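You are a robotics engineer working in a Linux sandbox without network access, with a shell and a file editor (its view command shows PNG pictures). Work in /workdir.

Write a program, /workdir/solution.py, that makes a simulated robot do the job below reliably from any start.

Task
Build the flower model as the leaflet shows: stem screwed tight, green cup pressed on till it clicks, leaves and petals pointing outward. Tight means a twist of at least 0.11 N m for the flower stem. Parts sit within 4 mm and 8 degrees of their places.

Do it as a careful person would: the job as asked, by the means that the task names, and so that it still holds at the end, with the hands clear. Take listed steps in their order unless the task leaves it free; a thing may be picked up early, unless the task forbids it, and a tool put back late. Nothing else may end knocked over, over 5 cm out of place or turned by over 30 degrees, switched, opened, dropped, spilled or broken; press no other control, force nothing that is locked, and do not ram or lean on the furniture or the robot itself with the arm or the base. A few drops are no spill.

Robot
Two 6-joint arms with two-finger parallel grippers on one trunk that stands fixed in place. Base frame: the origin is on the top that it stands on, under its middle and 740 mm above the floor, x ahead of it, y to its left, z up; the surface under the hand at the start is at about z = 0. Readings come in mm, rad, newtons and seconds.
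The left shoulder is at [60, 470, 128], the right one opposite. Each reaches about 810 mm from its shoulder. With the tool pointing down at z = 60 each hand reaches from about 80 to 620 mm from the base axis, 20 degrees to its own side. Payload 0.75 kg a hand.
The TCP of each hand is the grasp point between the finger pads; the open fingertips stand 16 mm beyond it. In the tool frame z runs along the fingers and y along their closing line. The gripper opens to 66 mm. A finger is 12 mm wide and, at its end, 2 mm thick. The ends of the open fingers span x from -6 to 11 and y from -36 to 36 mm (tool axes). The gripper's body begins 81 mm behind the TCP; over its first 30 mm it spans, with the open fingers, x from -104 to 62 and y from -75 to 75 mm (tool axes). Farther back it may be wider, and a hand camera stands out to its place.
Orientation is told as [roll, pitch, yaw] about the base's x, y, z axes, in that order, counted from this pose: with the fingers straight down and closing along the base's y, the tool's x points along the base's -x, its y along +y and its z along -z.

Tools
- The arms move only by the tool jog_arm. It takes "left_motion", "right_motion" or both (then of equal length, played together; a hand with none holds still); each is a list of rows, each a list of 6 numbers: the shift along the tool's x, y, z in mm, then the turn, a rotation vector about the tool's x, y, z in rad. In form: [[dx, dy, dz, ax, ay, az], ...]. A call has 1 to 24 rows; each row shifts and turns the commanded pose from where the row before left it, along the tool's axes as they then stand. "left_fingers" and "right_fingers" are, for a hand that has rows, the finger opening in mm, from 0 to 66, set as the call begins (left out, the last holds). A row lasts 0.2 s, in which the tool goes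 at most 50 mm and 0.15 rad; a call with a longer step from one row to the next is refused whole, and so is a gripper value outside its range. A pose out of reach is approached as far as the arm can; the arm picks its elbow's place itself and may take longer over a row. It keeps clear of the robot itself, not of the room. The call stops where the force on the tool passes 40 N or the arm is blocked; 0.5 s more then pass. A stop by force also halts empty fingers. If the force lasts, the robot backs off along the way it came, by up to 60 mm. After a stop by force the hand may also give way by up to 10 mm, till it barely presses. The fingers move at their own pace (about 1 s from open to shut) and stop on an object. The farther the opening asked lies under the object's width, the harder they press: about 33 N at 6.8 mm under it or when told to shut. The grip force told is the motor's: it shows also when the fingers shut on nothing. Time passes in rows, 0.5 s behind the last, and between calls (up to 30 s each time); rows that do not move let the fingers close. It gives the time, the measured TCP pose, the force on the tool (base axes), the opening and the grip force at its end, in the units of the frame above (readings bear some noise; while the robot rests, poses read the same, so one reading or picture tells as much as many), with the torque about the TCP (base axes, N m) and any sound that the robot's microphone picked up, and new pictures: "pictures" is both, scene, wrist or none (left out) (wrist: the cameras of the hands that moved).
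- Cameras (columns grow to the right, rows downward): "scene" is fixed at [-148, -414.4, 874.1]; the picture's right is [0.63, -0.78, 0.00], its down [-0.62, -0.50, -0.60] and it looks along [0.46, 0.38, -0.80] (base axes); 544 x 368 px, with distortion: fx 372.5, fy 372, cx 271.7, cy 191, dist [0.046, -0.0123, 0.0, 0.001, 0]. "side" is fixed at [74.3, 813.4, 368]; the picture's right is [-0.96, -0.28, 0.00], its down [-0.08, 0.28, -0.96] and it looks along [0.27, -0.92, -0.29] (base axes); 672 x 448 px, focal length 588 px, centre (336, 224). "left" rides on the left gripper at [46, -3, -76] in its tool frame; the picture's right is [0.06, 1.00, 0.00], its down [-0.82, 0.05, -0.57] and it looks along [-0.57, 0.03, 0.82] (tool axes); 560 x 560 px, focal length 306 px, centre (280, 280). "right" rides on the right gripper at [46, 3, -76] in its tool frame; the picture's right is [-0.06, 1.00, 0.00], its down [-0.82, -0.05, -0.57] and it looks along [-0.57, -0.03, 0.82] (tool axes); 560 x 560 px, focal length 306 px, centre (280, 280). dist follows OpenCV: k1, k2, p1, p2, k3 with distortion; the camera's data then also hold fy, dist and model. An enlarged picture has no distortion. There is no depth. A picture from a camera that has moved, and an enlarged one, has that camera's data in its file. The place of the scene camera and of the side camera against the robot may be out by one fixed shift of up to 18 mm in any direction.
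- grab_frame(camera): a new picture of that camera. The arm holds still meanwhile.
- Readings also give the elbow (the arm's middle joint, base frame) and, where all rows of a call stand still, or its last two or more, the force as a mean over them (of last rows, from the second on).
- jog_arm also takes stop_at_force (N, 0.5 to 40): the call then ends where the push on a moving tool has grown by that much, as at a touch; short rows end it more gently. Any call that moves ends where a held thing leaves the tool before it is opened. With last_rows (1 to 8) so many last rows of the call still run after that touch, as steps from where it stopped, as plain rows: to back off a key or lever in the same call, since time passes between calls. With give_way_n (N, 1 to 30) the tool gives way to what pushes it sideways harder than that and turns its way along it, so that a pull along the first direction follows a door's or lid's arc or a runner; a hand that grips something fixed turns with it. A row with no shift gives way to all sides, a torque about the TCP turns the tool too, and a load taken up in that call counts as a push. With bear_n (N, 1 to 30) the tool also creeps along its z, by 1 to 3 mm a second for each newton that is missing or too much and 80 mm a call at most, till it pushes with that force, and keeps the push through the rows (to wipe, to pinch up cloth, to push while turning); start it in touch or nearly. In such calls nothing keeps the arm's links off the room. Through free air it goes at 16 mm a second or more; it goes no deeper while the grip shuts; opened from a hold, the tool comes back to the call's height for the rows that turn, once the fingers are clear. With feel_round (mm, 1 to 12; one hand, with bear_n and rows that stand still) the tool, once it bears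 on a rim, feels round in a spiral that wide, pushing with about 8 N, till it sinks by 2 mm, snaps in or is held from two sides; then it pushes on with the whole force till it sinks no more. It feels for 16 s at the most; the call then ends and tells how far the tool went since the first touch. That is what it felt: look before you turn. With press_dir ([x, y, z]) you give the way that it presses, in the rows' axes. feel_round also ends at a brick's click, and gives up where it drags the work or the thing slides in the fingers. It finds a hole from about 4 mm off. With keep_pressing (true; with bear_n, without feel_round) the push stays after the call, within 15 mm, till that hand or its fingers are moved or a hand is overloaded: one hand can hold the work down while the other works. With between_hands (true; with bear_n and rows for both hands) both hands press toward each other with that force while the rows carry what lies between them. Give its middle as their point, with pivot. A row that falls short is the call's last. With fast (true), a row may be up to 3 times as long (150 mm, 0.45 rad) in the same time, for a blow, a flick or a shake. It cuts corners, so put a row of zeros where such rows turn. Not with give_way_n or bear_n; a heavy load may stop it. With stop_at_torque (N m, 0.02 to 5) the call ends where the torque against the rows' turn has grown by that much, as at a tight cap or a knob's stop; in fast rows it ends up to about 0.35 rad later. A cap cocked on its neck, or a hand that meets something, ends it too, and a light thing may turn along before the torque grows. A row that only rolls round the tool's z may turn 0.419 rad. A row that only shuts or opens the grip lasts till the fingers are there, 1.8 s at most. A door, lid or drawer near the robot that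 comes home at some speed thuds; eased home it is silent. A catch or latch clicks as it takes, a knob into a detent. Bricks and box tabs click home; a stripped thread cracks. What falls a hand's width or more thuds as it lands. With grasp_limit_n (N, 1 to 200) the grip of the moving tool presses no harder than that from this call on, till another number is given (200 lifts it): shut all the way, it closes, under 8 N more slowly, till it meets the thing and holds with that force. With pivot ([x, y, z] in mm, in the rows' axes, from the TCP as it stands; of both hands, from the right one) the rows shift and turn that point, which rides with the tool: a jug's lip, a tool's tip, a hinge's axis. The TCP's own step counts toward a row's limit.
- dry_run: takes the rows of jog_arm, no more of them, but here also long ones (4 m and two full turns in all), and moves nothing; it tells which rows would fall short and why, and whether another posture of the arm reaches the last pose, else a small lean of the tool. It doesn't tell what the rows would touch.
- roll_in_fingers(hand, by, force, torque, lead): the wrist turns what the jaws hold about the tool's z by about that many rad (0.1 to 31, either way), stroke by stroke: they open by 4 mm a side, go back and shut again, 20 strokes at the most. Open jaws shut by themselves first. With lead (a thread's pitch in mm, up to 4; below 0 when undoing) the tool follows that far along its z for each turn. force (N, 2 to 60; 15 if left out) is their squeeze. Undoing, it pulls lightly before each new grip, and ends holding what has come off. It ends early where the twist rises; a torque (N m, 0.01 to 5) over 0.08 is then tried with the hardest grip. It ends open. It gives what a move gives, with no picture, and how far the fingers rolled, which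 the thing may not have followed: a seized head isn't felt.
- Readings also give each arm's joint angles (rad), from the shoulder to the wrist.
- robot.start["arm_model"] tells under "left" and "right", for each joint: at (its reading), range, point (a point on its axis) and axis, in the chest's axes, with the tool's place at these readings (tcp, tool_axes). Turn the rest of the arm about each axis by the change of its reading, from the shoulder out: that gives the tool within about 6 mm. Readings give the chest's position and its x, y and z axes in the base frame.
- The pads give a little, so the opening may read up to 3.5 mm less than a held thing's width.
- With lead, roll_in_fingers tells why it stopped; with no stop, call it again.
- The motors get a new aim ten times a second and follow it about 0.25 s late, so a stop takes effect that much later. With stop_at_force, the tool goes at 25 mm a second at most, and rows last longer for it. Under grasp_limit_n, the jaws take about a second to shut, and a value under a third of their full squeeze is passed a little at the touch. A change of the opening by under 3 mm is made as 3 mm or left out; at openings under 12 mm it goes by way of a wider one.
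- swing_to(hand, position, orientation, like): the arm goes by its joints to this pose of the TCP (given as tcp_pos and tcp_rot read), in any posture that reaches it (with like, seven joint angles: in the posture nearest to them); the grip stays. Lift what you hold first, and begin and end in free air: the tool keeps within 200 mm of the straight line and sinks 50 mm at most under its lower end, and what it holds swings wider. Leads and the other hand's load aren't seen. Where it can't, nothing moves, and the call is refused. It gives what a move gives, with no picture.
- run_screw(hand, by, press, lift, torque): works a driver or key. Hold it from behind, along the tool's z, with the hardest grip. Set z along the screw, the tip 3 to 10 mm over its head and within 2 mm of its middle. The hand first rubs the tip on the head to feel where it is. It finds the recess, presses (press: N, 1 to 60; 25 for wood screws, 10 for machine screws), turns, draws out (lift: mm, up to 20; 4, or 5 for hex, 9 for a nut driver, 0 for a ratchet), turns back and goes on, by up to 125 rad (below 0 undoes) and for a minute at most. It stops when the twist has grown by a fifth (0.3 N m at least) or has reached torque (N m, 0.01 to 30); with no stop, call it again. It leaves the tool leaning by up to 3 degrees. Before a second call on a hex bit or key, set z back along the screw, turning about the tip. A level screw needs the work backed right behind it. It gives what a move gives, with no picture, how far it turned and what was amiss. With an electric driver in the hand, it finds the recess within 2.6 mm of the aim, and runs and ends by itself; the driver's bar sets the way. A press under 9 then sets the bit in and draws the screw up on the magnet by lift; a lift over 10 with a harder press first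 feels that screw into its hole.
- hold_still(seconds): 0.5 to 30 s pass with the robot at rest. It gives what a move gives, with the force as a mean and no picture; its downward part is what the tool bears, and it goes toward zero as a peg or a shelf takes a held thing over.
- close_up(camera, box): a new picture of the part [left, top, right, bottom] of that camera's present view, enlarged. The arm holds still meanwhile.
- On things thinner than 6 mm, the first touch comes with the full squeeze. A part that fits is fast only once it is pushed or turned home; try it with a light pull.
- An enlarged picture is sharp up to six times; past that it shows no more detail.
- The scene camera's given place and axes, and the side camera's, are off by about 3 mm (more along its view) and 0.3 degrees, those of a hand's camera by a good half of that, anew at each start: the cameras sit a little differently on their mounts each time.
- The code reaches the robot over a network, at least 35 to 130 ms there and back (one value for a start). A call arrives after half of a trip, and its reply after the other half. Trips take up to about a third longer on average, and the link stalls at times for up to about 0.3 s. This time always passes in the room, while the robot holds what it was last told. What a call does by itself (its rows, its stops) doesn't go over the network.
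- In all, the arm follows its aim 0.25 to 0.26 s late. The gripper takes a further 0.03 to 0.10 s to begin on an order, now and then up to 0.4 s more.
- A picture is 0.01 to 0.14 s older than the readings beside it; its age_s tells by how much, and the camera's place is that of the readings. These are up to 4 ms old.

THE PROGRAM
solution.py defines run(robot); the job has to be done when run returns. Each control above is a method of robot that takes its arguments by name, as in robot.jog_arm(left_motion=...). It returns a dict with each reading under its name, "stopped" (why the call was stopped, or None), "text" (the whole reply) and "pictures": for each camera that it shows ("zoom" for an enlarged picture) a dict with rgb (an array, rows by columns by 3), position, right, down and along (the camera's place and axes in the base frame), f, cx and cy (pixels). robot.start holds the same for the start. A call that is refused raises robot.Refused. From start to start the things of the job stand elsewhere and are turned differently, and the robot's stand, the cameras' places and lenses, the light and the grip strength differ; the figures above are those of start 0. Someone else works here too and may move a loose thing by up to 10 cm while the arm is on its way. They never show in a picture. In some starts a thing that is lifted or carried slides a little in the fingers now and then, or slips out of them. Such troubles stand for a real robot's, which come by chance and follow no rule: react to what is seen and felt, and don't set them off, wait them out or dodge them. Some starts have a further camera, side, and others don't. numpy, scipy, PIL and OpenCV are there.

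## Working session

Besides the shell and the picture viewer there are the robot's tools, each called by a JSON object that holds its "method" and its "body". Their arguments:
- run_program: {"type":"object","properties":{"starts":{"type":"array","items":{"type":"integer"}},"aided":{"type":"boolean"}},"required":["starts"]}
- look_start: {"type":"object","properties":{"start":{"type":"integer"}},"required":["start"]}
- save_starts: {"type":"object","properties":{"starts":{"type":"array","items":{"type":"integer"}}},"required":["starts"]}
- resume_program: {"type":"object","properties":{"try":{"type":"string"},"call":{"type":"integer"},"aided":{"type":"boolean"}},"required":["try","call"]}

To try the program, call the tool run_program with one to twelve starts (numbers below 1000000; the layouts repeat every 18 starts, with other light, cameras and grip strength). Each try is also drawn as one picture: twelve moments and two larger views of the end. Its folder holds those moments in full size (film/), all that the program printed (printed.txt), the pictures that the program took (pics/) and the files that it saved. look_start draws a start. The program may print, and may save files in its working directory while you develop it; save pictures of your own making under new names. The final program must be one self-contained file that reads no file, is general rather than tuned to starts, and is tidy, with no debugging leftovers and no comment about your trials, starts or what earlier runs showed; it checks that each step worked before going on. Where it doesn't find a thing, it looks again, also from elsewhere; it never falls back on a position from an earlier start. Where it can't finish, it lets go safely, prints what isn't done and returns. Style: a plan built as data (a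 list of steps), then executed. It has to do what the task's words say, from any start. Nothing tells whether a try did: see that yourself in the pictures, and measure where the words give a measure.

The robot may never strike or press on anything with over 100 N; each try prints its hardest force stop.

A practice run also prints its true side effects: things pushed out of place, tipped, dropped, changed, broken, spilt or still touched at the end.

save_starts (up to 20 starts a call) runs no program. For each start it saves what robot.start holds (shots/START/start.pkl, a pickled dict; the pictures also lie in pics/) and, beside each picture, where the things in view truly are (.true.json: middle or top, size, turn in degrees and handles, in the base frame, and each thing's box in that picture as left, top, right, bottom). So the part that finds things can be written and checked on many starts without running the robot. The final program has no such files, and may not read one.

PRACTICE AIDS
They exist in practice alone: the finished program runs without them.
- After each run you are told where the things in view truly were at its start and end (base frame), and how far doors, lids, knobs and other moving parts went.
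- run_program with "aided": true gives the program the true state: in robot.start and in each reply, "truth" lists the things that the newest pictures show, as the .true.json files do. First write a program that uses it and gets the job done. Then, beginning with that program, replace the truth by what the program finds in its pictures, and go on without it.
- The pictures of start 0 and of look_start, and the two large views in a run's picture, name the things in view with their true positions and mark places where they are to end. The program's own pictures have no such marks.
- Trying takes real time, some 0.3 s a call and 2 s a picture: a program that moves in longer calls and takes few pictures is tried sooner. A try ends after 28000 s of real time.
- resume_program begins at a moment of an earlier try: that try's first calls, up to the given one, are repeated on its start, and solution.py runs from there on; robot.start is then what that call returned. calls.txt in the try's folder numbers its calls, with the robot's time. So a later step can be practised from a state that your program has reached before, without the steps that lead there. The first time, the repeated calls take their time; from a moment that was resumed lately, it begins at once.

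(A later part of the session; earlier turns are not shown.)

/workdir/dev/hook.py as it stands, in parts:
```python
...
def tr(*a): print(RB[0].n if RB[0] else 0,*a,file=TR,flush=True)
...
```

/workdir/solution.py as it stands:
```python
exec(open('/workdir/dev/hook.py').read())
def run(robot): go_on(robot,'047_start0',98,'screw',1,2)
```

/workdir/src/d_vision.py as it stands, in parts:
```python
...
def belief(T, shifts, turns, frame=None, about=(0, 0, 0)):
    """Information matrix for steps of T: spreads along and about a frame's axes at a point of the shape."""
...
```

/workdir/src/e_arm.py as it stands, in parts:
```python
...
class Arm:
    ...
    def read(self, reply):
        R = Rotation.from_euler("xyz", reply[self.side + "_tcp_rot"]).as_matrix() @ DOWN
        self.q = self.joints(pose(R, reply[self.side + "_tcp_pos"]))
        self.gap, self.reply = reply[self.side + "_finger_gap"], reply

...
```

```bash
cd /workdir && cat src/i_survey.py src/j_handle.py
```

```text
# ----------------------------------------------------------------------------
# Looking round: where the arms truly are, and where the things are.
# ----------------------------------------------------------------------------
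VIEWS = (HOME, (-65, 330, 320, -90, 10), (-55, 340, 320, 0, 5), (-25, 330, 330, 70, 0), (-85, 280, 330, 100, -10))
FURTHER_VIEWS = ((-60, 400, 250, 0, 10), (-20, 380, 250, 0, 5), (-45, 300, 260, 160, -15), (-100, 330, 280, -60, 0),
                 (20, 330, 280, 90, 0), (-75, 420, 260, -90, 0), (-35, 420, 260, 90, 0))
CLOSE_LOOKS = ((0, 15), (90, 0), (-90, 0), (160, -20), (0, -5))
PARTS = (STEM, LEAF, CUP, PETAL, PISTIL, STAMEN)


def gaze(arm, point, distance, way, lean):
    """A pose from which the hand's camera sees the point just over the fingers."""
    outward = unit((point - arm.shoulder) * [1, 1, 0])
    T = tool_pose([0, 0, 0], heading(outward) + way * DEG, lean * DEG)
    eye = T @ arm.mount
    T[:3, 3] = point - eye[:3, :3] @ unit([0, -0.42, 1]) * distance - eye[:3, 3]
    return next((U for back in range(0, 90, 10) for U in [shift(-outward * back) @ T]
                 if arm.room(arm.solve(U)) > 0.05), None)


def nearest_turn(kind, T, like):
    """The pose that looks the same as T and is turned most like the other."""
    return max((T @ spin for spin in kind.spins), key=lambda U: np.sum(U[:3, :3] * like[:3, :3]))


class Scout:
    def __init__(self, robot):
        self.arms = [Arm(robot, side) for side in ("left", "right")]
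        self.table, self.bearings = Table(self.arms), Bearings(self.arms)

    def go(self, arm, T, fingers=None):
        """Take the arm to T through free air, with the other arm at home."""
        for each, goal, gap in [(other, view_pose(other, HOME), None) for other in self.arms
                                if other is not arm] + [(arm, T, fingers)]:
            if each is not arm and norm(each.pose[:3, 3] - goal[:3, 3]) < 60:
                continue
            q = each.solve(goal)
            if each.room(q) < -0.05:
                raise Setback("a place is out of reach")
            path = Room(self.table, each).route(np.clip(q, LOWEST, HIGHEST), max(each.gap, gap or 0))
            if not each.follow(path, gap, pace=0.38 if self.table.held(each) else 1):
                raise Setback(f"the {each.side} arm was stopped: {each.reply['stopped']}")

    def try_going(self, arm, T):
        try:
            if T is not None:
                self.go(arm, T)
            return T is not None
        except Setback:
            return False

    def spot(self, arm, thing, slack=5.0, picture=None):
        """Fit a thing, which may be out by slack mm, in an enlarged picture. Gives the fit, or None."""
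        kind, T = thing.kind, thing.pose
        level = kind is BASE or thing.upright
        shape = kind.bare if level and (kind is not PISTIL or thing.seat is not None) else kind.shape
        picture = picture or arm.look(put(T, shape.points), 7 + slack)
        stem = [stem for stem in self.table.seated(STEM) if kind is BASE and stem.fast]
        shape = STALK if stem else shape
        others, tilt = self.table.shapes(thing, *stem), (0.15 * slack + (1.5 if level else 8)) * DEG
        prior = belief(T, (slack + 2, slack + 2, slack), (tilt, tilt, 8 * DEG), np.eye(4), shape.middle)
        best = fit([picture], shape, T, slack, prior, others)
        starts = [shift(rot(Z * angle * DEG) @ X * 1.5 * slack) @ T for angle in range(0, 360, 60)]
        starts += [T @ turn(Z, angle * DEG) for angle in (8, -8, 18, -18, 30, -30) if kind.period]
        for start in starts:
            if best.score > 0.65:
                break
            best = max(best, fit([picture], shape, start, slack, prior, others), key=lambda found: found.score)
        return best if best.score > 0.5 and best.seen >= 25 else None

    def sight(self, arm, thing, slack=5.0, picture=None):
        """Look at a thing and note where it is. The base and the cup also show how the arm's readings err."""
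        found = self.spot(arm, thing, slack, picture)
        if found and thing in self.bearings.marks:
            if np.linalg.inv(found.information)[5, 5] > DEG ** 2:
                return False
            self.bearings.sight(arm, thing, found)
        elif found:
            thing.pose = found.pose
        return found is not None

    def landmarks(self, arm, picture):
        """Look for the base and the cup while the arm's readings are still rough."""
        for kind, found in discover(picture, [BASE, CUP], [], lambda place: TRAY_TOP, False):
            if found.score < 0.6 or found.pose[2, 2] < 0.97:
                continue
            thing, seen = self.table.one(kind), Thing(kind, found.pose)
            found = self.spot(arm, seen, 8)
            if not found:
                continue
            if thing is None:
                height = TRAY_TOP + (BASE_THICK if kind is BASE else CUP_FOOT)
                thing = Thing(kind, shift(*found.pose[:2, 3], height) @ turn(Z, heading(found.pose[:3, 0])))
                self.table.things.append(thing)
                self.bearings.mark(thing, (40, 40, 0.3), (0.15, 0.15, 6))
            self.bearings.sight(arm, thing, found._replace(pose=nearest_turn(kind, found.pose, thing.pose)))
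            return

    def get_bearings(self):
        """Learn the cameras' and the arms' errors from the base and the cup, seen from several sides."""
        for arm in self.arms:
            arm.follow([arm.solve(view_pose(arm, HOME))], 66)
        for arm in self.arms:
            for k, view in enumerate(VIEWS[1:] + FURTHER_VIEWS):
                if k >= 2 and self.table.one(BASE) and arm.errors.any():
                    break
                self.go(arm, view_pose(arm, view))
                data = arm.robot.grab_frame(camera=arm.side)["pictures"][arm.side]
                if k == 0:
                    arm.learn_camera(data)
                self.landmarks(arm, arm.picture(data))
            for thing in list(self.bearings.marks):
                for way, lean in CLOSE_LOOKS[:5 if thing.kind is BASE else 3]:
                    if (norm(thing.middle - arm.shoulder) < (700 if thing.kind is BASE else 620)
                            and self.try_going(arm, gaze(arm, thing.pose[:3, 3], 270, way, lean))):
                        self.sight(arm, thing, 12)
        if not self.table.one(BASE):
            raise Setback("the base is nowhere to be seen")

    def scan(self, arm):
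        """Take a wide picture: forget the loose things that have gone, and add those that are new."""
        picture, table, known = arm.look(), self.table, []
        for thing in table.all(BASE, *PARTS):
            shape, T = thing.kind.shape, thing.pose
            if thing.host is not arm and picture.inside(picture.pixels(thing.middle), -60):
                found = fit([picture], thing.kind.bare, T, 7, belief(T, 6, 2 * DEG, about=shape.middle),
                            table.shapes(thing), 60)
                if found.score > 0.45:
                    T = found.pose
                elif (thing in table.loose(*PARTS) and found.score < 0.25 and self.in_sight(picture, thing)
                      and not self.sight(arm, thing, 8)):
                    self.forget(thing)
                    continue
            known.append((shape, T))
        for kind, found in discover(picture, self.missing(), known, table.floor):
            thing = Thing(kind, found.pose)
            twin = any(norm(other.middle - thing.middle) < 18 for other in table.all(kind))
            if kind in self.missing() and not twin:
                found = self.spot(arm, thing)
                if found and found.score > 0.62:
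                    thing.pose = found.pose
                    table.things.append(thing)
        return picture

    def in_sight(self, picture, thing):
        """Whether the picture would show most of the thing."""
        whole = outline(picture, thing.kind.bare, thing.pose, None, 60)
        screen = joined([picture.triangles(*item) for item in picture.screens + self.table.shapes(thing)])
        shown = outline(picture, thing.kind.bare, thing.pose, screen, 60)
        return bool(shown and picture.inside(picture.pixels(thing.middle), 30) and len(shown.uv) > 0.6 * len(whole.uv)
                    and norm(thing.middle - picture.eye[:3, 3]) < 480)

    def forget(self, thing):
        self.table.things.remove(thing)
        self.bearings.unmark(thing)

    def missing(self):
        return [kind for kind in PARTS if len(self.table.all(kind)) < kind.count]

    def find_furniture(self, kind, pictures, starts):
        best = None
        for T in starts:
            prior = belief(T, (60, 60, 0.5), np.array([0.1, 0.1, 5]) * DEG)
            found = fit(pictures, kind.shape, T, 30, prior, self.table.shapes(), 120, finest=4)
            if best is None or found.score > best.score:
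                best = found
            if best.score > 0.6:
                break
        if best.score > 0.25:
            self.table.things.append(Thing(kind, best.pose))

    def survey(self):
        pictures = []
        for arm in self.arms[::-1]:
            for view in VIEWS[1:] + VIEWS[:1]:
                if self.try_going(arm, view_pose(arm, view)):
                    pictures.append(self.scan(arm))
        x, y, _ = self.table.one(BASE).middle
        self.find_furniture(TRAY, pictures, [shift(x + dx, y + dy, TRAY_TOP) for dy in (60, 20, 100, -20, -60)
                                             for dx in (30, 75, -15)])
        x = (self.table.one(TRAY) or self.table.one(BASE)).middle[0]
        self.find_furniture(BOARD, pictures, [shift(x + dx, dy, 0) for dx in (200, 245)
                                              for dy in (0, 50, -50, 100, -100, 150, -150)])

    def look_again(self):
        for arm in self.arms:
            for view in VIEWS[1:]:
                if self.try_going(arm, view_pose(arm, view)):
                    self.scan(arm)

    def find_again(self, thing):
        """The base, or the cup on it, is not where it was: look round for it."""
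        kind, last, base = thing.kind, thing.pose, self.table.one(BASE)
        floor, stand = last[2, 3] + kind.shape.points[:, 2].min(), base.pose
        level = lambda T: shift(*T[:2, 3], 0) @ turn(Z, heading(T[:3, 0]))
        for way, lean in CLOSE_LOOKS:
            for arm in sorted(self.arms, key=lambda each: self.table.held(each) is not None):
                if not self.try_going(arm, gaze(arm, last[:3, 3], 340, way, lean)):
                    continue
                for _, found in discover(arm.look(), [kind], [], lambda place: floor):
                    base.pose = level(nearest_turn(kind, found.pose, last)) @ inv(level(last)) @ stand
                    self.bearings.loosen(thing, (10, 10, 0.3), (0.15, 0.15, 5))
                    if self.sight(arm, thing, 8):
                        return
                    base.pose = stand

    def search(self, kind, near=None):
        """Look for a loose part of this kind: round a place first, then everywhere."""
        looks = []
        if near is not None:
            arm = min(self.arms, key=lambda each: norm(each.shoulder - near))
            looks += [(arm, gaze(arm, near * [1, 1, 0], 330, way, lean)) for way, lean in CLOSE_LOOKS[:4]]
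        side = near if near is not None else Y * (1 if kind is PETAL else -1)
        looks += [(arm, view_pose(arm, view)) for views in (VIEWS, FURTHER_VIEWS)
                  for arm in sorted(self.arms, key=lambda each: norm(each.shoulder - side)) for view in views]
        for arm, T in looks:
            if kind not in self.missing():
                break
            if self.try_going(arm, T):
                self.scan(arm)


# ----------------------------------------------------------------------------
# Taking parts up and laying them down.
# ----------------------------------------------------------------------------
SLIDES = [(0, (0, 0)), (0, (0, 6)), (12, (0, 0)), (-12, (0, 0)), (0, (5, 3)), (0, (-5, 3)), (12, (0, 6)), (-12, (0, 6)),
          (25, (0, 3)), (-25, (0, 3)), (0, (0, 12)), (40, (0, 3)), (-40, (0, 3))]


def centred(kind, local):
    """How a part that lay so between the open fingers sits in them once they have shut."""
    pad = put(inv(local), TIPS - 5 * Z)
    axis = local[:3, 1] if kind.period == 360 else local[:3, 2]
    goal = Y * np.sign(axis[1]) if kind.period == 360 else axis * [1, 0, 1]
    pad = pad * [1, 0, 1] if kind.period == 360 else pad * Z
    at = put(local, pad)
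    return shift(at * [1, 0, 1]) @ pose(swing(axis, goal)) @ shift(-at) @ local


def squashed(thing):
    """The shape of a held part: leaves and petals are soft, and narrow along the fingers' closing line."""
    shape, across = thing.kind.shape, thing.local[1]
    if thing.kind not in (LEAF, PETAL):
        return shape
    points = shape.points - (1 - SOFT) * np.outer(shape.points @ across[:3] + across[3], across[:3])
    return Shape((points, shape.faces, shape.paint))


class Handler(Scout):
    def steer(self, arm, T, step=20.0, **options):
        """A straight move. Where something is in the way, the arm goes back."""
        start = arm.pose
        if not arm.move(T, step, **options):
            raise Setback(f"the {arm.side} arm was stopped: {arm.reply['stopped']}")
        if arm.reply[arm.side + "_ft_force"][2] > 18:
            arm.move(start, step)
            raise Setback(f"something is in the {arm.side} hand's way")

    def grip_of(self, arm):
        """The grip in which the arm has its part."""
        thing = self.table.held(arm)
        return Grip(inv(thing.local), thing.kind.grips[0].width, 0.0)

    def holds(self, arm):
        return self.grip_of(arm).width - 5.5 < arm.gap < self.grip_of(arm).width + 6

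    def line_up(self, plan):
        """Bring the open fingers round the part, looking at it on the way."""
        arm, thing, tool, opening = plan.arm, plan.thing, plan.tool, plan.opening
        self.go(arm, tool @ shift(0, 0, -APPROACH), opening)
        self.scan(arm)
        back = APPROACH
        for _ in range(6):
            if thing not in self.table.things or not self.sight(arm, thing, 6 if back == APPROACH else 3):
                self.lose(thing, thing.middle)
                raise Setback(f"the {thing.kind.name} is not where it was")
            options = list(takings(thing.kind, thing.pose, plan.grip))
            turned = [norm(gap_between(tool, option[1])[3:]) for option in options]
            _, option = Room(self.table, arm, thing).stance(
                [option for option, angle in zip(options, turned) if angle < min(turned) + 1e-6], 0.05, 0)
            if option is None:
                raise Setback(f"the {thing.kind.name} cannot be taken as planned")
            change = gap_between(tool @ shift(TIPS), option[1] @ shift(TIPS))
            tool, opening = option[1], option[3]
            if norm(change[:3]) > 12 or norm(change[3:]) > 12 * DEG:
                back = APPROACH
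                self.go(arm, tool @ shift(0, 0, -back), opening)
            elif back == APPROACH:
                self.steer(arm, tool @ shift(0, 0, -back), fingers=opening)
                back = 18.0
                self.steer(arm, tool @ shift(0, 0, -back), 10)
            else:
                arm.settle(tool @ shift(0, 0, -back), 1.2, 1)
                self.steer(arm, tool, 5)
                arm.settle(tool, 0.8, 2)
                if norm(gap_between(arm.pose, tool)[:3]) > 2 + 2 * len(thing.tries):
                    self.steer(arm, tool @ shift(0, 0, -APPROACH), 8)
                    raise Setback(f"the fingers do not get round the {thing.kind.name}")
                return
        raise Setback(f"the {thing.kind.name} is hard to make out")

    def take(self, plan):
        arm, thing = plan.arm, plan.thing
        thing.tries.append(plan.tool)
        self.line_up(plan)
        local = inv(arm.pose) @ thing.pose
        arm.fingers(0, grasp_limit_n=200)
        thing.host, thing.local = arm, centred(thing.kind, local)
        tr("TAKE", thing.kind.name, arm.side, "cost %.1f" % plan.cost, "lean %.0f" % (math.acos(-arm.pose[2, 2]) / DEG), "off", (gap_between(plan.grip.tool, inv(local)) * [1, 1, 1, 57, 57, 57]).round(1) if thing.kind.period == 360 else local[:3, 3].round(1), "gap", arm.gap)
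        self.bearings.unmark(thing)
        if not self.holds(arm):
            self.let_go(arm, plan.opening, -APPROACH * arm.pose[:3, 2])
            raise Setback(f"the fingers missed the {thing.kind.name}")
        in_holder = thing.upright and thing.kind not in (STEM, CUP)
        self.steer(arm, shift(0, 0, 5 + in_holder * thing.kind.depth) @ arm.pose, 5)
        thing.tries.clear()
        self.examine(arm)

    def examine(self, arm):
        """See how the held part sits in the fingers. Tells whether it was clearly seen."""
        thing = self.table.held(arm)
        if not self.holds(arm):
            raise Setback(f"the {thing.kind.name} has slipped out")
        shape, T, pad = squashed(thing), thing.pose, shift(TIPS - 5 * Z)
        picture, pivot = arm.look(put(T, shape.points), 10), (inv(thing.local) @ pad)[:3, 3]
        best = fit([picture], shape, T, 1.5, belief(T, 0.25, 0.5 * DEG, arm.pose, pivot))
        for k in (0.75, 0.9, 1) if thing.kind in (PISTIL, STAMEN) else ():
            f = _fit([picture], Shape((shape.points - (1 - k) * np.outer(shape.points @ thing.local[1, :3] + thing.local[1, 3], thing.local[1, :3]), shape.faces, shape.paint)), T, 1.5, belief(T, 0.25, 0.5 * DEG, arm.pose, pivot))
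            tr("    k", k, "gap", arm.gap, round(f.score, 2), f.seen, (gap_between(T, f.pose) * [1, 1, 1, 57, 57, 57]).round(1))
        first, prior = best, belief(T, (2, 0.4, 2), np.array([1, 8, 1]) * DEG, arm.pose, pivot)
        merit = lambda found: (found.score - 0.4) * found.seen - norm(gap_between(T, found.pose)[3:]) / DEG / 2
        for angle, slide in SLIDES:
            if best.score > (0.82 if best is first else 0.92):
                break
            start = arm.pose @ pad @ shift(slide[0], 0, slide[1]) @ turn(Y, angle * DEG) @ inv(pad) @ thing.local
            found = fit([picture], shape, start, 4, prior)
            if found.score > first.score + 0.1 and merit(found) > merit(best):
                best = found
        moved_by = gap_between(T, best.pose)
        clear = best.seen >= 20 and best.score > (0.85 if norm(moved_by[3:]) > 6 * DEG else 0.65)
        tr("EXAMINED", round(first.score, 2), round(best.score, 2), best.seen, (moved_by * [1, 1, 1, 57, 57, 57]).round(1), clear)
        if clear:
            thing.pose = best.pose
        return clear

    def examine_at(self, arm, T):
        """Go to T with the held part and examine it: there, or else against another background."""
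        inward = unit((arm.shoulder - T[:3, 3]) * [1, 1, 0])
        self.go(arm, T)
        for offset in (0 * Z, 110 * inward + 40 * Z, 200 * inward + 60 * Z):
            if (not offset.any() or self.try_going(arm, shift(offset) @ T)) and self.examine(arm):
                break

    def let_go(self, arm, opening, way):
        thing = self.table.held(arm)
        if thing:
            thing.attach(None)
        arm.fingers(opening)
        self.steer(arm, shift(way) @ arm.pose, 8)

    def lose(self, thing, near):
        """The thing is not where it was thought to be: look for it."""
        if thing in self.table.things:
            self.forget(thing)
        self.search(thing.kind, near)

    def lay_down(self, arm, places):
        """Lay the held part at the best of these (cost, pose) places, and look where it has come to rest."""
        thing = self.table.held(arm)
        tries = list(thing.tries)
        for looked in (False, True):
            _, option = Room(self.table, arm).stance(layings(thing.kind, places, self.grip_of(arm), tries), 0.06)
            if option is None:
                raise Setback(f"there is no place to lay the {thing.kind.name}")
            _, tool, out, opening, _ = option
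            thing.tries.append(tool)
            self.go(arm, shift(0, 0, 24) @ tool)
            if not looked:
                self.examine(arm)
        self.steer(arm, shift(0, 0, 6) @ tool, 8)
        self.steer(arm, tool, 3)
        self.let_go(arm, opening, out)
        thing.tries.clear()
        if not self.sight(arm, thing, 8):
            self.lose(thing, thing.middle)

    def make_ready(self, kind, seat):
        """A plan to take up a part of this kind so that it can be seated. If need be, one is first laid down anew."""
        table = self.table
        for _ in range(4):
            if not table.loose(kind):
                self.search(kind)
            things = [thing for thing in table.loose(kind) if norm(thing.pose[:3, 3] - seat[:3, 3]) < 20]
            things = things or table.loose(kind)
            if not things:
                raise Setback(f"no {kind.name} is to be seen")
            direct = choose(table, things, kind.grips, lambda room, grip: room.stance(seatings(kind, seat, grip))[0])
            if direct and direct.cost < 5:
                return direct
            places = lay_bys(table, things[0], seat)
            relay = choose(table, things, kind.all_grips, lambda room, grip: room.stance(layings(kind, places, grip))[0])
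            if direct and (not relay or direct.cost < relay.cost + 2):
                return direct
            if not relay:
                break
            self.take(relay)
            self.lay_down(relay.arm, places)
        raise Setback(f"no {kind.name} can be taken to its seat")
```

```bash
cd /workdir && cat src/k_build.py src/l_plan.py; cat dev/env.py dev/last.sh dev/sum.sh; ls dev; cat dev/t_plan.py
```

```text
# ----------------------------------------------------------------------------
# Building.
# ----------------------------------------------------------------------------
POKES = [np.zeros(2)] + [radius * np.array([math.cos(a), math.sin(a)]) for radius, count in ((2.0, 6), (4.0, 12))
                         for a in np.arange(count) * 2 * math.pi / count]
SNUG, FIRM, TIGHT = 0.12, 0.18, 0.22  # N m as read, with the wrist's friction


class Builder(Handler):
    def look_round(self):
        if not self.table.one(BASE):
            self.get_bearings()
        self.survey()

    def doubt(self, arm, T, host, point):
        """How uncertain a point of the host would be after a look from T."""
        lens = arm.robot.start["pictures"][arm.side]
        held = self.table.held(arm)
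        picture = Picture(lens, T @ arm.mount)
        screens = [(finger_shape(arm.gap), T), *self.table.shapes(host, held)]
        screens += [(held.kind.shape, T @ held.local)] if held else []
        line = outline(picture, host.kind.bare, host.pose, joined([picture.triangles(*s) for s in screens]), 80)
        if line is None or len(line.uv) < 25:
            return math.inf
        J = edge_rows(picture, host.pose, line.points, line.normals)[1]
        H = belief(host.pose, (6, 6, 2), np.array([1, 1, 5]) * DEG) + J.T @ J * 0.1
        A = np.c_[np.eye(3), np.cross(np.eye(3), point).T]
        return math.sqrt(np.trace(A @ np.linalg.solve(H, A.T)))

    def sight_host(self, arm, host):
        self.bearings.loosen(host, (2, 2, 0.3), (2, 2, 2) if host.kind is CUP else (0.15, 0.15, 1.5))
        return self.sight(arm, host)

    def view_host(self, arm, host, point, tool):
        """Look at the host from near this pose, past the fingers and what they hold."""
        room, views = Room(self.table, arm), []
        ahead, aside = unit(np.cross(tool[:3, 1], -Z)), tool[:3, 1]
        offsets = [x * ahead + y * aside + z * Z for x in (0, -45, -90, -140, 50) for z in (0, 30, 70, 120)
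                   for y in (0, 55, -55, 100, -100, 150, -150, 200, -200)]
        for offset in sorted(offsets, key=norm):
            q, cost = arm.solve(shift(offset) @ tool), norm(offset) / 120
            if len(views) >= 2 and cost > min(view[0] for view in views):
                break
            if arm.room(q) > 0.03 and room.whole(q, arm.gap) > (14 if offset.any() else 3):
                cost += self.doubt(arm, shift(offset) @ tool, host, point)
                views += [(cost, offset)] if cost < math.inf else []
        for cost, offset in sorted(views, key=lambda view: view[0])[:2]:
            tr("view", round(cost, 2), offset.round())
            self.go(arm, shift(offset) @ tool)
            if self.sight_host(arm, host):
                return
        self.find_again(host)
        raise Setback(f"the {host.kind.name} is not where it was")

    def next_seat(self, kind):
        """The free seat that is farthest from the parts."""
        host, taken = self.table.one(host_of(kind)), [thing.seat for thing in self.table.seated(kind)]
        shoulder = self.arms[kind is not PETAL].shoulder
        return host, max((k for k in range(kind.count) if k not in taken),
                         key=lambda k: norm((host.pose @ seats(kind)[k])[:3, 3] - shoulder))

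    def seating(self, arm, kind, seat, grip):
        """The tool's pose over the seat, and the part's turn on it."""
        _, option = Room(self.table, arm).stance(seatings(kind, seat, grip), 0.04, -1)
        if option is None:
            raise Setback(f"the {kind.name} sits wrongly in the fingers")
        return shift(option[2]) @ option[1], option[4]

    def fit_parts(self, kind, count):
        while len(self.table.seated(kind)) < count:
            self.fit_part(kind)

    def fit_part(self, kind):
        """Take a part, unless a hand has one already, and seat it."""
        host, number = self.next_seat(kind)
        seat = seats(kind)[number]
        over = lambda arm, grip: self.seating(arm, kind, host.pose @ seat, grip)
        for arm in self.arms:
            thing = self.table.held(arm)
            if thing and (len(thing.tries) > 1 or thing.kind is not kind or not Room(self.table, arm).stance(
                    seatings(kind, host.pose @ seat, self.grip_of(arm)), 0.04, -1)[1]):
                self.lay_down(arm, lay_bys(self.table, thing, host.pose @ seat))
        arm, seen = next(filter(self.table.held, self.arms), None), False
        if arm is None:
            plan = self.make_ready(kind, host.pose @ seat)
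            arm, seen = plan.arm, kind is CUP
            if seen:  # once it is in the hand, the cup hides the base
                self.view_host(arm, host, seat[:3, 3], over(arm, plan.grip)[0])
            self.take(plan)
        thing = self.table.held(arm)
        if not seen:
            self.view_host(arm, host, seat[:3, 3], over(arm, self.grip_of(arm))[0])
        self.examine_at(arm, over(arm, self.grip_of(arm))[0])
        tool, spin = over(arm, self.grip_of(arm))
        self.go(arm, tool)
        thing.tries.append(tool)
        self.insert(arm, host.pose @ seat @ spin)
        self.release(arm, host, number, seat @ spin)

    def insert(self, arm, seat):
        """Feel for the hole with the held part's tip, and push the part home."""
        thing = self.table.held(arm)
        kind, depth, tip = thing.kind, thing.kind.depth, Z * thing.kind.shape.points[:, 2].min()
        tool = lambda xy, z: seat @ shift(*xy, z) @ inv(thing.local)
        place = lambda: put(inv(seat) @ thing.pose, tip) - tip

        def push(xy, forces, goal):
            """Push ever harder till the part is down to this height. Tells whether it is."""
            pushes = arm.bear(tool(xy, 0), TIPS - 5 * Z, forces)
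            return place()[2] < goal or any(place()[2] < goal for _ in pushes)

        for xy in POKES:
            for _ in range(3):
                for z in (8, 5, 2.5):
                    self.steer(arm, tool(xy, depth + z), 3)
                tr("over", xy.round(1), place().round(1))
                if norm(place()[:2] - xy) < 0.8:
                    break
            z, last = place()[2], math.inf
            while -1 < z < last - 1.5:
                xy = place()[:2] if depth - 7 < z < depth - 3 else xy
                if not arm.move(tool(xy, z - 4.5), 2, free=False):
                    raise Setback(f"the {kind.name} met something: {arm.reply['stopped']}")
                tr("   lower", round(z - 4.5, 1), place().round(1), arm.reply[arm.side + "_ft_force"], arm.gap)
                z, last = place()[2], z
            if push(xy, (6, 9, 12, 14) if kind is CUP else (), depth - 4.5):
                break
        else:
            self.steer(arm, tool(xy, depth + 12), 4)
            raise Setback(f"the {kind.name} does not find its hole")
        push(place()[:2], () if kind in (STEM, CUP) else (6, 9, 12, 15, 18), 1.5)
        arm.move(arm.pose, free=False)

    def release(self, arm, host, number, seat):
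        """Let go of a part that is in its seat, and see that it stays there."""
        thing, room = self.table.held(arm), Room(self.table, arm)
        kind, width = thing.kind, thing.kind.grips[0].width
        opening = next((width + spare for spare in (18, 13) if min(
            room.hand(shift(0, 0, z) @ arm.pose, width + spare) for z in (8, 20, 35)) > 5), width + 8)
        self.let_go(arm, opening, Z * 35)
        thing.host, thing.local, thing.seat, thing.tries = host, seat, number, []
        self.check_seat(arm, thing)

    def sits(self, thing, T):
        """Whether a part that is seen at T is in its seat, or at least on its way in."""
        kind = thing.kind
        miss = gap_between(nearest_turn(kind, thing.host.pose @ seats(kind)[thing.seat], T), T)
        tr("SEATED", kind.name, (miss * [1, 1, 1, 57, 57, 57]).round(1))
        return (norm(miss[:2]) < (5 if kind is CUP else 3.5) and norm(miss[3:5]) < 7.5 * DEG
                and miss[2] < (10 if kind in (STEM, CUP) and not thing.fast else 3)
                and (not kind.period or abs(miss[5]) < 5 * DEG))

    def check_seat(self, arm, thing):
        """Look at a seated part, if need be from other sides. One that is seen to be out counts as loose again."""
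        seen, gone = None, False
        for look in (None, *CLOSE_LOOKS[:3]):
            if look and not (self.try_going(arm, gaze(arm, thing.middle, 250, *look)) and self.sight_host(arm, thing.host)):
                continue
            picture = arm.look(put(thing.pose, thing.kind.shape.points), 10)
            found = self.spot(arm, thing, 3, picture)
            if found and self.sits(thing, found.pose):
                thing.pose = thing.pose if thing.kind is STEM else found.pose
                return
            seen, gone = found or seen, gone or self.in_sight(picture, thing)
        if seen or gone:
            thing.attach(None)
            thing.seat, thing.fast = None, False
            if seen:
                thing.pose = seen.pose
            else:
                self.lose(thing, thing.middle)
            raise Setback(f"the {thing.kind.name} is not in its seat")

    def screw(self):
        """Turn the stem stroke by stroke in a light grip, which slips once it is down; then tighten it."""
        self.fit_parts(STEM, 1)
        base, stem = self.table.one(BASE), self.table.one(STEM)
        arm = min(self.arms, key=lambda each: norm(each.shoulder - base.middle))
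        at = lambda roll, z=85: tool_pose(base.pose[:3, 3] + z * Z, heading(base.middle - arm.shoulder) - roll)

        def twist_to(roll):
            """Turn, pressing down so that the base does not turn along. Gives the twist."""
            q = arm.solve(at(roll, (arm.pose[2, 3] - base.pose[2, 3] - 1).clip(70, 85)))
            if not arm.follow([q] * 3, push=arm.bend(-Z * 7, np.zeros(3))):
                raise Setback(f"the turn was stopped: {arm.reply['stopped']}")
            tr("   twist", round(roll, 2), arm.reply[arm.side + "_moment"][2], arm.reply[arm.side + "_grasp_force"], arm.reply[arm.side + "_ft_force"][2], round(arm.pose[2, 3] - base.pose[2, 3], 1))
            return arm.reply[arm.side + "_moment"][2]

        self.go(arm, at(-2.2, 150), 34)
        self.view_host(arm, base, 85 * Z, at(-2.2, 150))
        self.go(arm, at(-2.2, 150))
        self.steer(arm, at(-2.2), 10)
        twists = [0.0]
        try:
            for _ in range(14):
                arm.follow([arm.solve(at(-2.2))])
                arm.settle(at(-2.2), 0.7)
                arm.fingers(0, grasp_limit_n=15)
                roll = next((roll for roll in np.linspace(-2.2, 2.0, 6)[1:] if twist_to(roll) > SNUG), None)
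                for force in (18, 21, 25, 29, 34, 200) if roll is not None else ():
                    arm.jog([[0] * 6] * 2, 0, grasp_limit_n=force)
                    roll += 0.08
                    twists.append(twist_to(roll))
                    if not SNUG < twists[-1] < TIGHT:
                        break
                if twists[-1] > SNUG and max(twists) >= FIRM:
                    break
                arm.move(arm.pose, free=False)
                arm.fingers(34)
        finally:
            arm.move(arm.pose, free=False)
            arm.fingers(34)
            self.steer(arm, shift(0, 0, 65) @ arm.pose, 12)
        self.bearings.loosen(base, (1, 1, 0.1), (0.1, 0.1, 10))
        self.view_host(arm, base, 85 * Z, at(-2.2, 150))
        found = self.spot(arm, stem, 3)
        tr("SCREWED", twists, found and show(inv(base.pose) @ found.pose))
        if max(twists) < FIRM or found and (inv(base.pose) @ found.pose)[2, 3] > 3:
            raise Setback("the stem is not tight")
        stem.fast = True

    def press(self):
        """Press the cup home with the fingertips on its boss, steering them so that it does not cock."""
        self.fit_parts(CUP, 1)
        base, cup, edge = self.table.one(BASE), self.table.one(CUP), TIPS + 4 * X

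        def stance(arm):
            top, outward = put(cup.pose, Z * BOSS), heading(cup.middle - arm.shoulder)
            return Room(self.table, arm, cup).stance(
                ((lean / 15) ** 2, tool_pose(top, outward, lean * DEG) @ shift(-edge), Z * 30, 13) for lean in range(4, 45, 3))

        arm = min(self.arms, key=lambda each: stance(each)[0])
        for _ in range(2):
            if stance(arm)[1] is None:
                raise Setback("the cup is out of reach")
            tool = stance(arm)[1][1]
            self.go(arm, shift(0, 0, 30) @ tool, 13)
            if not self.sight(arm, cup, 4):
                self.check_seat(arm, cup)
        for z in (20, 8, 4):
            self.steer(arm, shift(0, 0, z) @ tool, 4)
        arm.move(shift(0, 0, -2) @ tool, 2, free=False)
        axis, arm.clicked = put(cup.pose, Z * (2 - CUP_FOOT)), False
        for _ in arm.bear(shift((axis - put(tool, edge)) * [1, 1, 0]) @ tool, edge, range(3, 46, 3)):
            if arm.clicked:
                break
        arm.move(arm.pose, free=False)
        self.steer(arm, shift(0, 0, 30) @ tool, 8)
        if not arm.clicked:
            raise Setback("the cup has not clicked")
        cup.pose, cup.fast = nearest_turn(CUP, base.pose @ seats(CUP)[0], cup.pose), True
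        self.sight(arm, cup, 5)
        self.bearings.unmark(base)
        self.bearings.mark(cup, (1.5, 1.5, 1), (1, 1, 1))

    def recover(self, setbacks):
        """Take stock after a setback."""
        stopped = any(arm.reply.get("stopped") for arm in self.arms)
        for arm in self.arms:
            thing = self.table.held(arm)
            if thing and not self.holds(arm):
                arm.fingers(34)
                self.lose(thing, thing.middle)
                stopped = False
        if stopped or setbacks % 3 == 0:
            self.look_again()

    def inspect(self):
        pass

    def withdraw(self):
        """Lay down what the hands hold, and take them clear."""
        for arm in self.arms:
            thing = self.table.held(arm)
            if thing and self.holds(arm):
                places = [(0, T) for T, _ in zip(free_places(Room(self.table, arm), thing.kind), range(200))]
                self.lay_down(arm, places)
            self.go(arm, view_pose(arm, HOME), 66)


# ----------------------------------------------------------------------------
# The plan, in the leaflet's order.
# ----------------------------------------------------------------------------
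Step = namedtuple("Step", "name action arguments", defaults=[()])
PLAN = [
    Step("find the base and the parts", Builder.look_round),
    Step("stand the stem on the base", Builder.fit_parts, (STEM, 1)),
    Step("screw the stem tight", Builder.screw),
    *(Step(f"put in leaf {k}", Builder.fit_parts, (LEAF, k)) for k in (1, 2)),
    Step("set the cup on the stem", Builder.fit_parts, (CUP, 1)),
    Step("press the cup till it clicks", Builder.press),
    *(Step(f"put in petal {k}", Builder.fit_parts, (PETAL, k)) for k in range(1, 6)),
    Step("put in the pistil", Builder.fit_parts, (PISTIL, 1)),
    *(Step(f"put in stamen {k}", Builder.fit_parts, (STAMEN, k)) for k in range(1, 6)),
    Step("check the flower", Builder.inspect),
]
ATTEMPTS = 8


def carry_out(builder, step):
    """Tells whether the step could be done."""
    for setbacks in range(ATTEMPTS):
        try:
            if setbacks:
                builder.recover(setbacks)
            step.action(builder, *step.arguments)
            dump(builder, step.name)
            return True
        except (Setback, builder.arms[0].robot.Refused) as trouble:
            print(f"{step.name}: {trouble}")
            tr("SETBACK", trouble)
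            dump(builder, "setback")
    return False


def run(robot):
    builder = Builder(robot)
    undone = list(PLAN)
    while undone and carry_out(builder, undone[0]):
        undone.pop(0)
    if not carry_out(builder, Step("take the hands clear", Builder.withdraw)):
        undone.append(Step("take the hands clear", None))
    print("Not done: " + "; ".join(step.name for step in undone) if undone else "The flower is built.")
"""development harness: loads src, wraps the robot with a log, saves overlays"""
import sys,glob,pickle,os,time,json
for _f in sorted(glob.glob('/workdir/src/[a-z]_*.py')): exec(compile(open(_f).read(),_f,'exec'))
np.set_printoptions(precision=2,suppress=True,linewidth=170)
class Logged:
    def __init__(s,robot,start=None):
        s.r=robot;s.start=start or robot.start;s.n=0;s.h='left';s.Refused=robot.Refused;s.f=open('calls.log','w')
    def __getattr__(s,name):
        def f(**kw):
            r=getattr(s.r,name)(**kw);s.n+=1
            short={k:(len(v) if 'motion' in k else v) for k,v in kw.items()}
            extra=[l for l in r['text'].split('\n') if not l.startswith(('left_','right_','chest','time','left joints','right joints'))]
            h='left' if 'left_motion' in kw or kw.get('hand')=='left' else 'right' if 'right_motion' in kw or 'hand' in kw else s.h;s.h=h
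            s.f.write(f"{s.n} t={r.get('time')} {name} {short} "+(f"pos {r[h+'_tcp_pos']} F {r[h+'_ft_force']} M {r[h+'_moment']} gap {r[h+'_finger_gap']} {r[h+'_grasp_force']}" if h+'_tcp_pos' in r else '')+(f" | {' | '.join(extra)}" if name not in('close_up','grab_frame') else '')+'\n');s.f.flush()
            return r
        return f
def overlay(p,items,name=None,scale=1):
    im=cv2.resize(np.clip(p.rgb,0,255).astype(np.uint8)[...,::-1].copy(),None,fx=scale,fy=scale,interpolation=cv2.INTER_CUBIC)
    for it in items:
        sh,T=it[:2]
        scr=joined([p.triangles(*o) for o in p.screens]) if p.screens else None
        l=outline(p,sh,T,scr,150)
        if l is None: continue
        for u in l.uv: cv2.circle(im,tuple(((u*scale-0.5)*16).astype(int)),10,it[2] if len(it)>2 else (255,255,0),-1,cv2.LINE_AA,4)
    if name: cv2.imwrite(name,im)
    return im
def show(T): return f'{T[:3,3].round(1)} {(rotvec(T)/DEG).round(1)}'
#!/bin/bash
# last.sh [lines] [run]
R=${2:-$(ls -d /workdir/runs/* | tail -1)}; echo $R
cut -c1-150 $R/trace.txt | awk '!/    k / || (/ k (0.75|0.9|1) /)' | tail -${1:-60}; grep -v '| *$' $R/calls.log | grep '|' | sed 's/ {.*gap [0-9. ]*|//' | cut -c1-250 | tail -12
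#!/bin/bash
# sum.sh run : compact summary
R=/workdir/runs/$1
grep -E "TAKE|SETBACK|SEATED|SCREWED|STATE|over " $R/trace.txt | awk '/ over /{n++;next} /SEATED/{printf "%s pokes %d\n",$0,n;n=0;next} /STATE setback/{next} {print}' | sed 's/  */ /g' | cut -c1-${2:-110}
grep -E "heard|stopped in|out of reach" $R/calls.log | sed 's/ {.*gap [0-9. ]*|//' | cut -c1-200 | head -12
__pycache__
cupm.py
env.py
err0.pkl
err13.pkl
err7.pkl
exp.py
exp_old.py
hook.py
k.pkl
last.sh
leaf.pkl
lg.py
m_base.py
m_base2.py
m_col.py
m_cov.py
m_cup.py
m_err.py
m_err2.py
m_fing.py
m_fr.py
m_k.py
m_k2.py
m_lag.py
m_lay.py
m_leaflet.py
m_multi.py
m_multi2.py
m_petal.py
m_rest.py
m_rest2.py
m_rests.py
m_tray.py
m_tray2.py
off.py
petal.pkl
petal2.pkl
shapes0.py
st_cal.pkl
st_leaf.pkl
st_stem.pkl
sum.sh
survey
t_find.py
t_hand.py
t_plan.py
tw.sh
views
vis.py
xlib.py
exec(open('/workdir/dev/off.py').read())
MID={'petal':[40,0,13],'leaf':[44,0,20.5],'stamen':[0,0,21],'pistil':[0,0,25],'stem':[0,0,58.5],'cup':[-7,0,-11],'base':[0,0,-6]}
def world(st):
    r=Fake();r.start=pickle.load(open(f'/workdir/shots/{st%18}/start.pkl','rb'));arms=[Arm(r,s) for s in('left','right')]
    for a,s in zip(arms,(1,-1)): a.q=a.solve(tool_pose([359,s*496,330],-s*85*DEG))
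    tb=Table(arms)
    for k in(BASE,CUP,STEM,LEAF,PETAL,PISTIL,STAMEN):
        for t in truth(st,k.name):
            T=shift(t['centre'])@turn(Z,(t['yaw']-90*(k is BASE)+90*(k is CUP))*DEG)@turn(Y,t['tilt']*DEG)@shift(-np.array(MID[k.name]))
            tb.things.append(Thing(k,T))
    s=tb.one(STEM).pose[:3,3];tb.things+=[Thing(TRAY,shift(s[0]+40,s[1]+200,8)),Thing(BOARD,shift(s[0]+225,0,0))]
    return tb
def build(tb,verbose=False):
    base=tb.one(BASE);out=[]
    for kind in(STEM,LEAF,CUP,PETAL,PISTIL,STAMEN):
        host=base if kind in(STEM,LEAF,CUP) else tb.one(CUP);s=kind.name+':'
        far=np.mean([t.middle for t in tb.loose(kind)],0);sh=min(tb.arms,key=lambda a:norm(a.shoulder-far)).shoulder
        for seat in sorted(seats(kind),key=lambda S:-norm((host.pose@S)[:3,3]-sh)):
            S=host.pose@seat;h=choose(tb,tb.loose(kind),kind.grips,lambda room,g:room.stance(seatings(kind,S,g))[0])
            if h is None:
                th=tb.loose(kind)[0];t0=time.time();pl=lay_bys(tb,th,S);t1=time.time()
                h=choose(tb,[th],kind.all_grips,lambda room,g:room.stance(layings(kind,pl,g))[0]) if pl else None
                s+=f' R[{len(pl)},{h and round(h.cost)},{t1-t0:.0f}+{time.time()-t1:.0f}s]'
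            else: th=h.thing;s+=' %.0f'%h.cost
            th.local=seat;th.host=host;th.seat=seat
        out.append(s)
    return '  '.join(out)
if __name__=='__main__':
  for st in map(int,sys.argv[1:]):
    tb=world(st);t0=time.time();p=tb.one(BASE).pose[:3,3]
    print(st,[round(norm((p-a.shoulder)[:2])) for a in tb.arms],build(tb),'%.0fs'%(time.time()-t0))
```

```bash
cd /workdir && cat > build.py <<'EOF'
"""build.py [dev]: concatenates src into solution.py without the development lines"""
import glob,re,sys,ast
if len(sys.argv)>1:
    open('solution.py','w').write("exec(open('/workdir/dev/hook.py').read())\ndef run(robot): "+sys.argv[1]+"\n");sys.exit()
out=[]
for f in sorted(glob.glob('src/[a-z]_*.py')):
    for l in open(f):
        if re.match(r'\s*(tr|dump)\(',l) or l.rstrip().endswith('# dev'): continue
        out.append(l)
s=''.join(out);ast.parse(s)
open('solution.py','w').write(s);print(len(out),'lines')
EOF
python3 - <<'EOF'
import re
p='/workdir/src/j_handle.py';s=open(p).read()
s=s.replace("for k in (0.75, 0.9, 1) if thing.kind in (PISTIL, STAMEN) else ():\n","for k in (0.75, 0.9, 1) if thing.kind in (PISTIL, STAMEN) else ():  # dev\n")
s=s.replace("belief(T, 0.25, 0.5 * DEG, arm.pose, pivot))\n            tr(\"    k\"","belief(T, 0.25, 0.5 * DEG, arm.pose, pivot))  # dev\n            tr(\"    k\"")
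open(p,'w').write(s)
EOF
python3 build.py && python3 -c "import solution" && python3 -m pyflakes solution.py 2>/dev/null; python3 build.py "whole(robot,3)"; cat solution.py
```

```text
1968 lines
exec(open('/workdir/dev/hook.py').read())
def run(robot): whole(robot,3)
```

{"method": "run_program", "body": {"starts": [0,3]}}

```text
start 0: the program ran to its end; ended at 1135 s after 841 calls; force stops 0; side effects: none; picture: runs/049_start0/film.png
truly, at the start (base frame, mm): flower model base middle [338.0, -11.0, 26.0], turned 87.0 degrees; model petal middle [213.0, 347.0, 5.0], turned 25.0 degrees; model petal middle [345.0, 284.0, 35.0], turned -90.0 degrees; model petal middle [430.0, 284.0, 35.0], turned -90.0 degrees; model petal middle [300.0, 164.0, 35.0], turned -90.0 degrees; model petal middle [390.0, 164.0, 35.0], turned -90.0 degrees; model leaf middle [460.0, -340.0, 41.0], turned -90.0 degrees; model leaf middle [341.0, -431.0, 3.0], turned -166.0 degrees; model stamen middle [253.0, -195.0, 44.0], turned -90.0 degrees; model stamen middle [253.0, -237.0, 44.0], turned -90.0 degrees; model stamen middle [253.0, -279.0, 44.0], turned -90.0 degrees; model stamen middle [253.0, -321.0, 44.0], turned -90.0 degrees; model stamen middle [253.0, -363.0, 44.0], turned -90.0 degrees; model pistil middle [278.0, -137.0, 47.0], turned 37.0 degrees; flower stem middle [305.0, -230.0, 67.0], turned -90.0 degrees; sepal cup middle [400.0, -195.0, 34.0], turned -90.0 degrees
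truly, at the end (base frame, mm): flower model base middle [340.0, -11.0, 26.0], turned 85.0 degrees; model petal middle [318.0, 77.0, 187.0], turned 104.0 degrees; model petal middle [306.0, -98.0, 183.0], turned -112.0 degrees; model petal middle [411.0, -72.0, 182.0], turned -40.0 degrees; model petal middle [419.0, 36.0, 185.0], turned 32.0 degrees; model petal middle [249.0, -6.0, 186.0], turned 176.0 degrees; model leaf middle [376.0, 66.0, 50.0], turned 65.0 degrees; model leaf middle [363.0, -94.0, 50.0], turned -75.0 degrees; model stamen middle [354.0, 18.0, 195.0], turned -127.0 degrees; model stamen middle [312.0, -31.0, 194.0], turned -71.0 degrees; model stamen middle [349.0, -46.0, 193.0], turned -86.0 degrees; model stamen middle [315.0, 9.0, 195.0], turned -90.0 degrees; model stamen middle [374.0, -15.0, 194.0], turned -143.0 degrees; model pistil middle [341.0, -13.0, 213.0], turned 52.0 degrees; flower stem middle [340.0, -11.0, 91.0], turned -37.0 degrees; sepal cup middle [334.0, -16.0, 163.0], turned -58.0 degrees
put in petal 3: the fingers do not get round the petal
The flower is built.

start 3: the program ran to its end; ended at 1590 s after 1119 calls; force stops 0; side effects: none; picture: runs/049_start3/film.png
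truly, at the start (base frame, mm): flower model base middle [306.0, -46.0, 26.0], turned -90.0 degrees; model petal middle [194.0, 283.0, 8.0], turned -30.0 degrees; model petal middle [339.0, 347.0, 11.0], turned -37.0 degrees; model petal middle [485.0, 361.0, 8.0], turned -89.0 degrees; model petal middle [189.0, 155.0, 8.0], turned 30.0 degrees; model petal middle [386.0, 148.0, 35.0], turned -90.0 degrees; model leaf middle [457.0, -356.0, 41.0], turned -90.0 degrees; model leaf middle [392.0, -357.0, 41.0], turned -90.0 degrees; model stamen middle [250.0, -211.0, 44.0], turned -90.0 degrees; model stamen middle [250.0, -253.0, 44.0], turned -90.0 degrees; model stamen middle [250.0, -295.0, 44.0], turned -90.0 degrees; model stamen middle [250.0, -337.0, 44.0], turned -90.0 degrees; model stamen middle [250.0, -379.0, 44.0], turned -90.0 degrees; model pistil middle [251.0, -158.0, 47.0], turned 36.0 degrees; flower stem middle [302.0, -246.0, 67.0], turned -90.0 degrees; sepal cup middle [396.0, -211.0, 34.0], turned -90.0 degrees
truly, at the end (base frame, mm): flower model base middle [304.0, -42.0, 26.0], turned -94.0 degrees; model petal middle [332.0, -132.0, 181.0], turned -71.0 degrees; model petal middle [227.0, 9.0, 185.0], turned 144.0 degrees; model petal middle [394.0, -45.0, 190.0], turned 1.0 degrees; model petal middle [228.0, -99.0, 177.0], turned -144.0 degrees; model petal middle [329.0, 43.0, 193.0], turned 72.0 degrees; model leaf middle [281.0, 41.0, 50.0], turned 106.0 degrees; model leaf middle [270.0, -120.0, 50.0], turned -114.0 degrees; model stamen middle [271.0, -92.0, 173.0], turned 163.0 degrees; model stamen middle [289.0, -16.0, 197.0], turned -27.0 degrees; model stamen middle [328.0, -28.0, 198.0], turned -98.0 degrees; model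 stamen middle [265.0, -48.0, 193.0], turned -104.0 degrees; model stamen middle [328.0, -67.0, 195.0], turned -21.0 degrees; model pistil middle [300.0, -47.0, 214.0], turned 90.0 degrees; flower stem middle [304.0, -42.0, 91.0], turned -67.0 degrees; sepal cup middle [301.0, -36.0, 164.0], turned -162.0 degrees
put in stamen 4: the stamen is not in its seat
put in stamen 5: the stamen is not in its seat
put in stamen 5: no stamen is to be seen
put in stamen 5: no stamen is to be seen
Not done: put in stamen 5; check the flower
```

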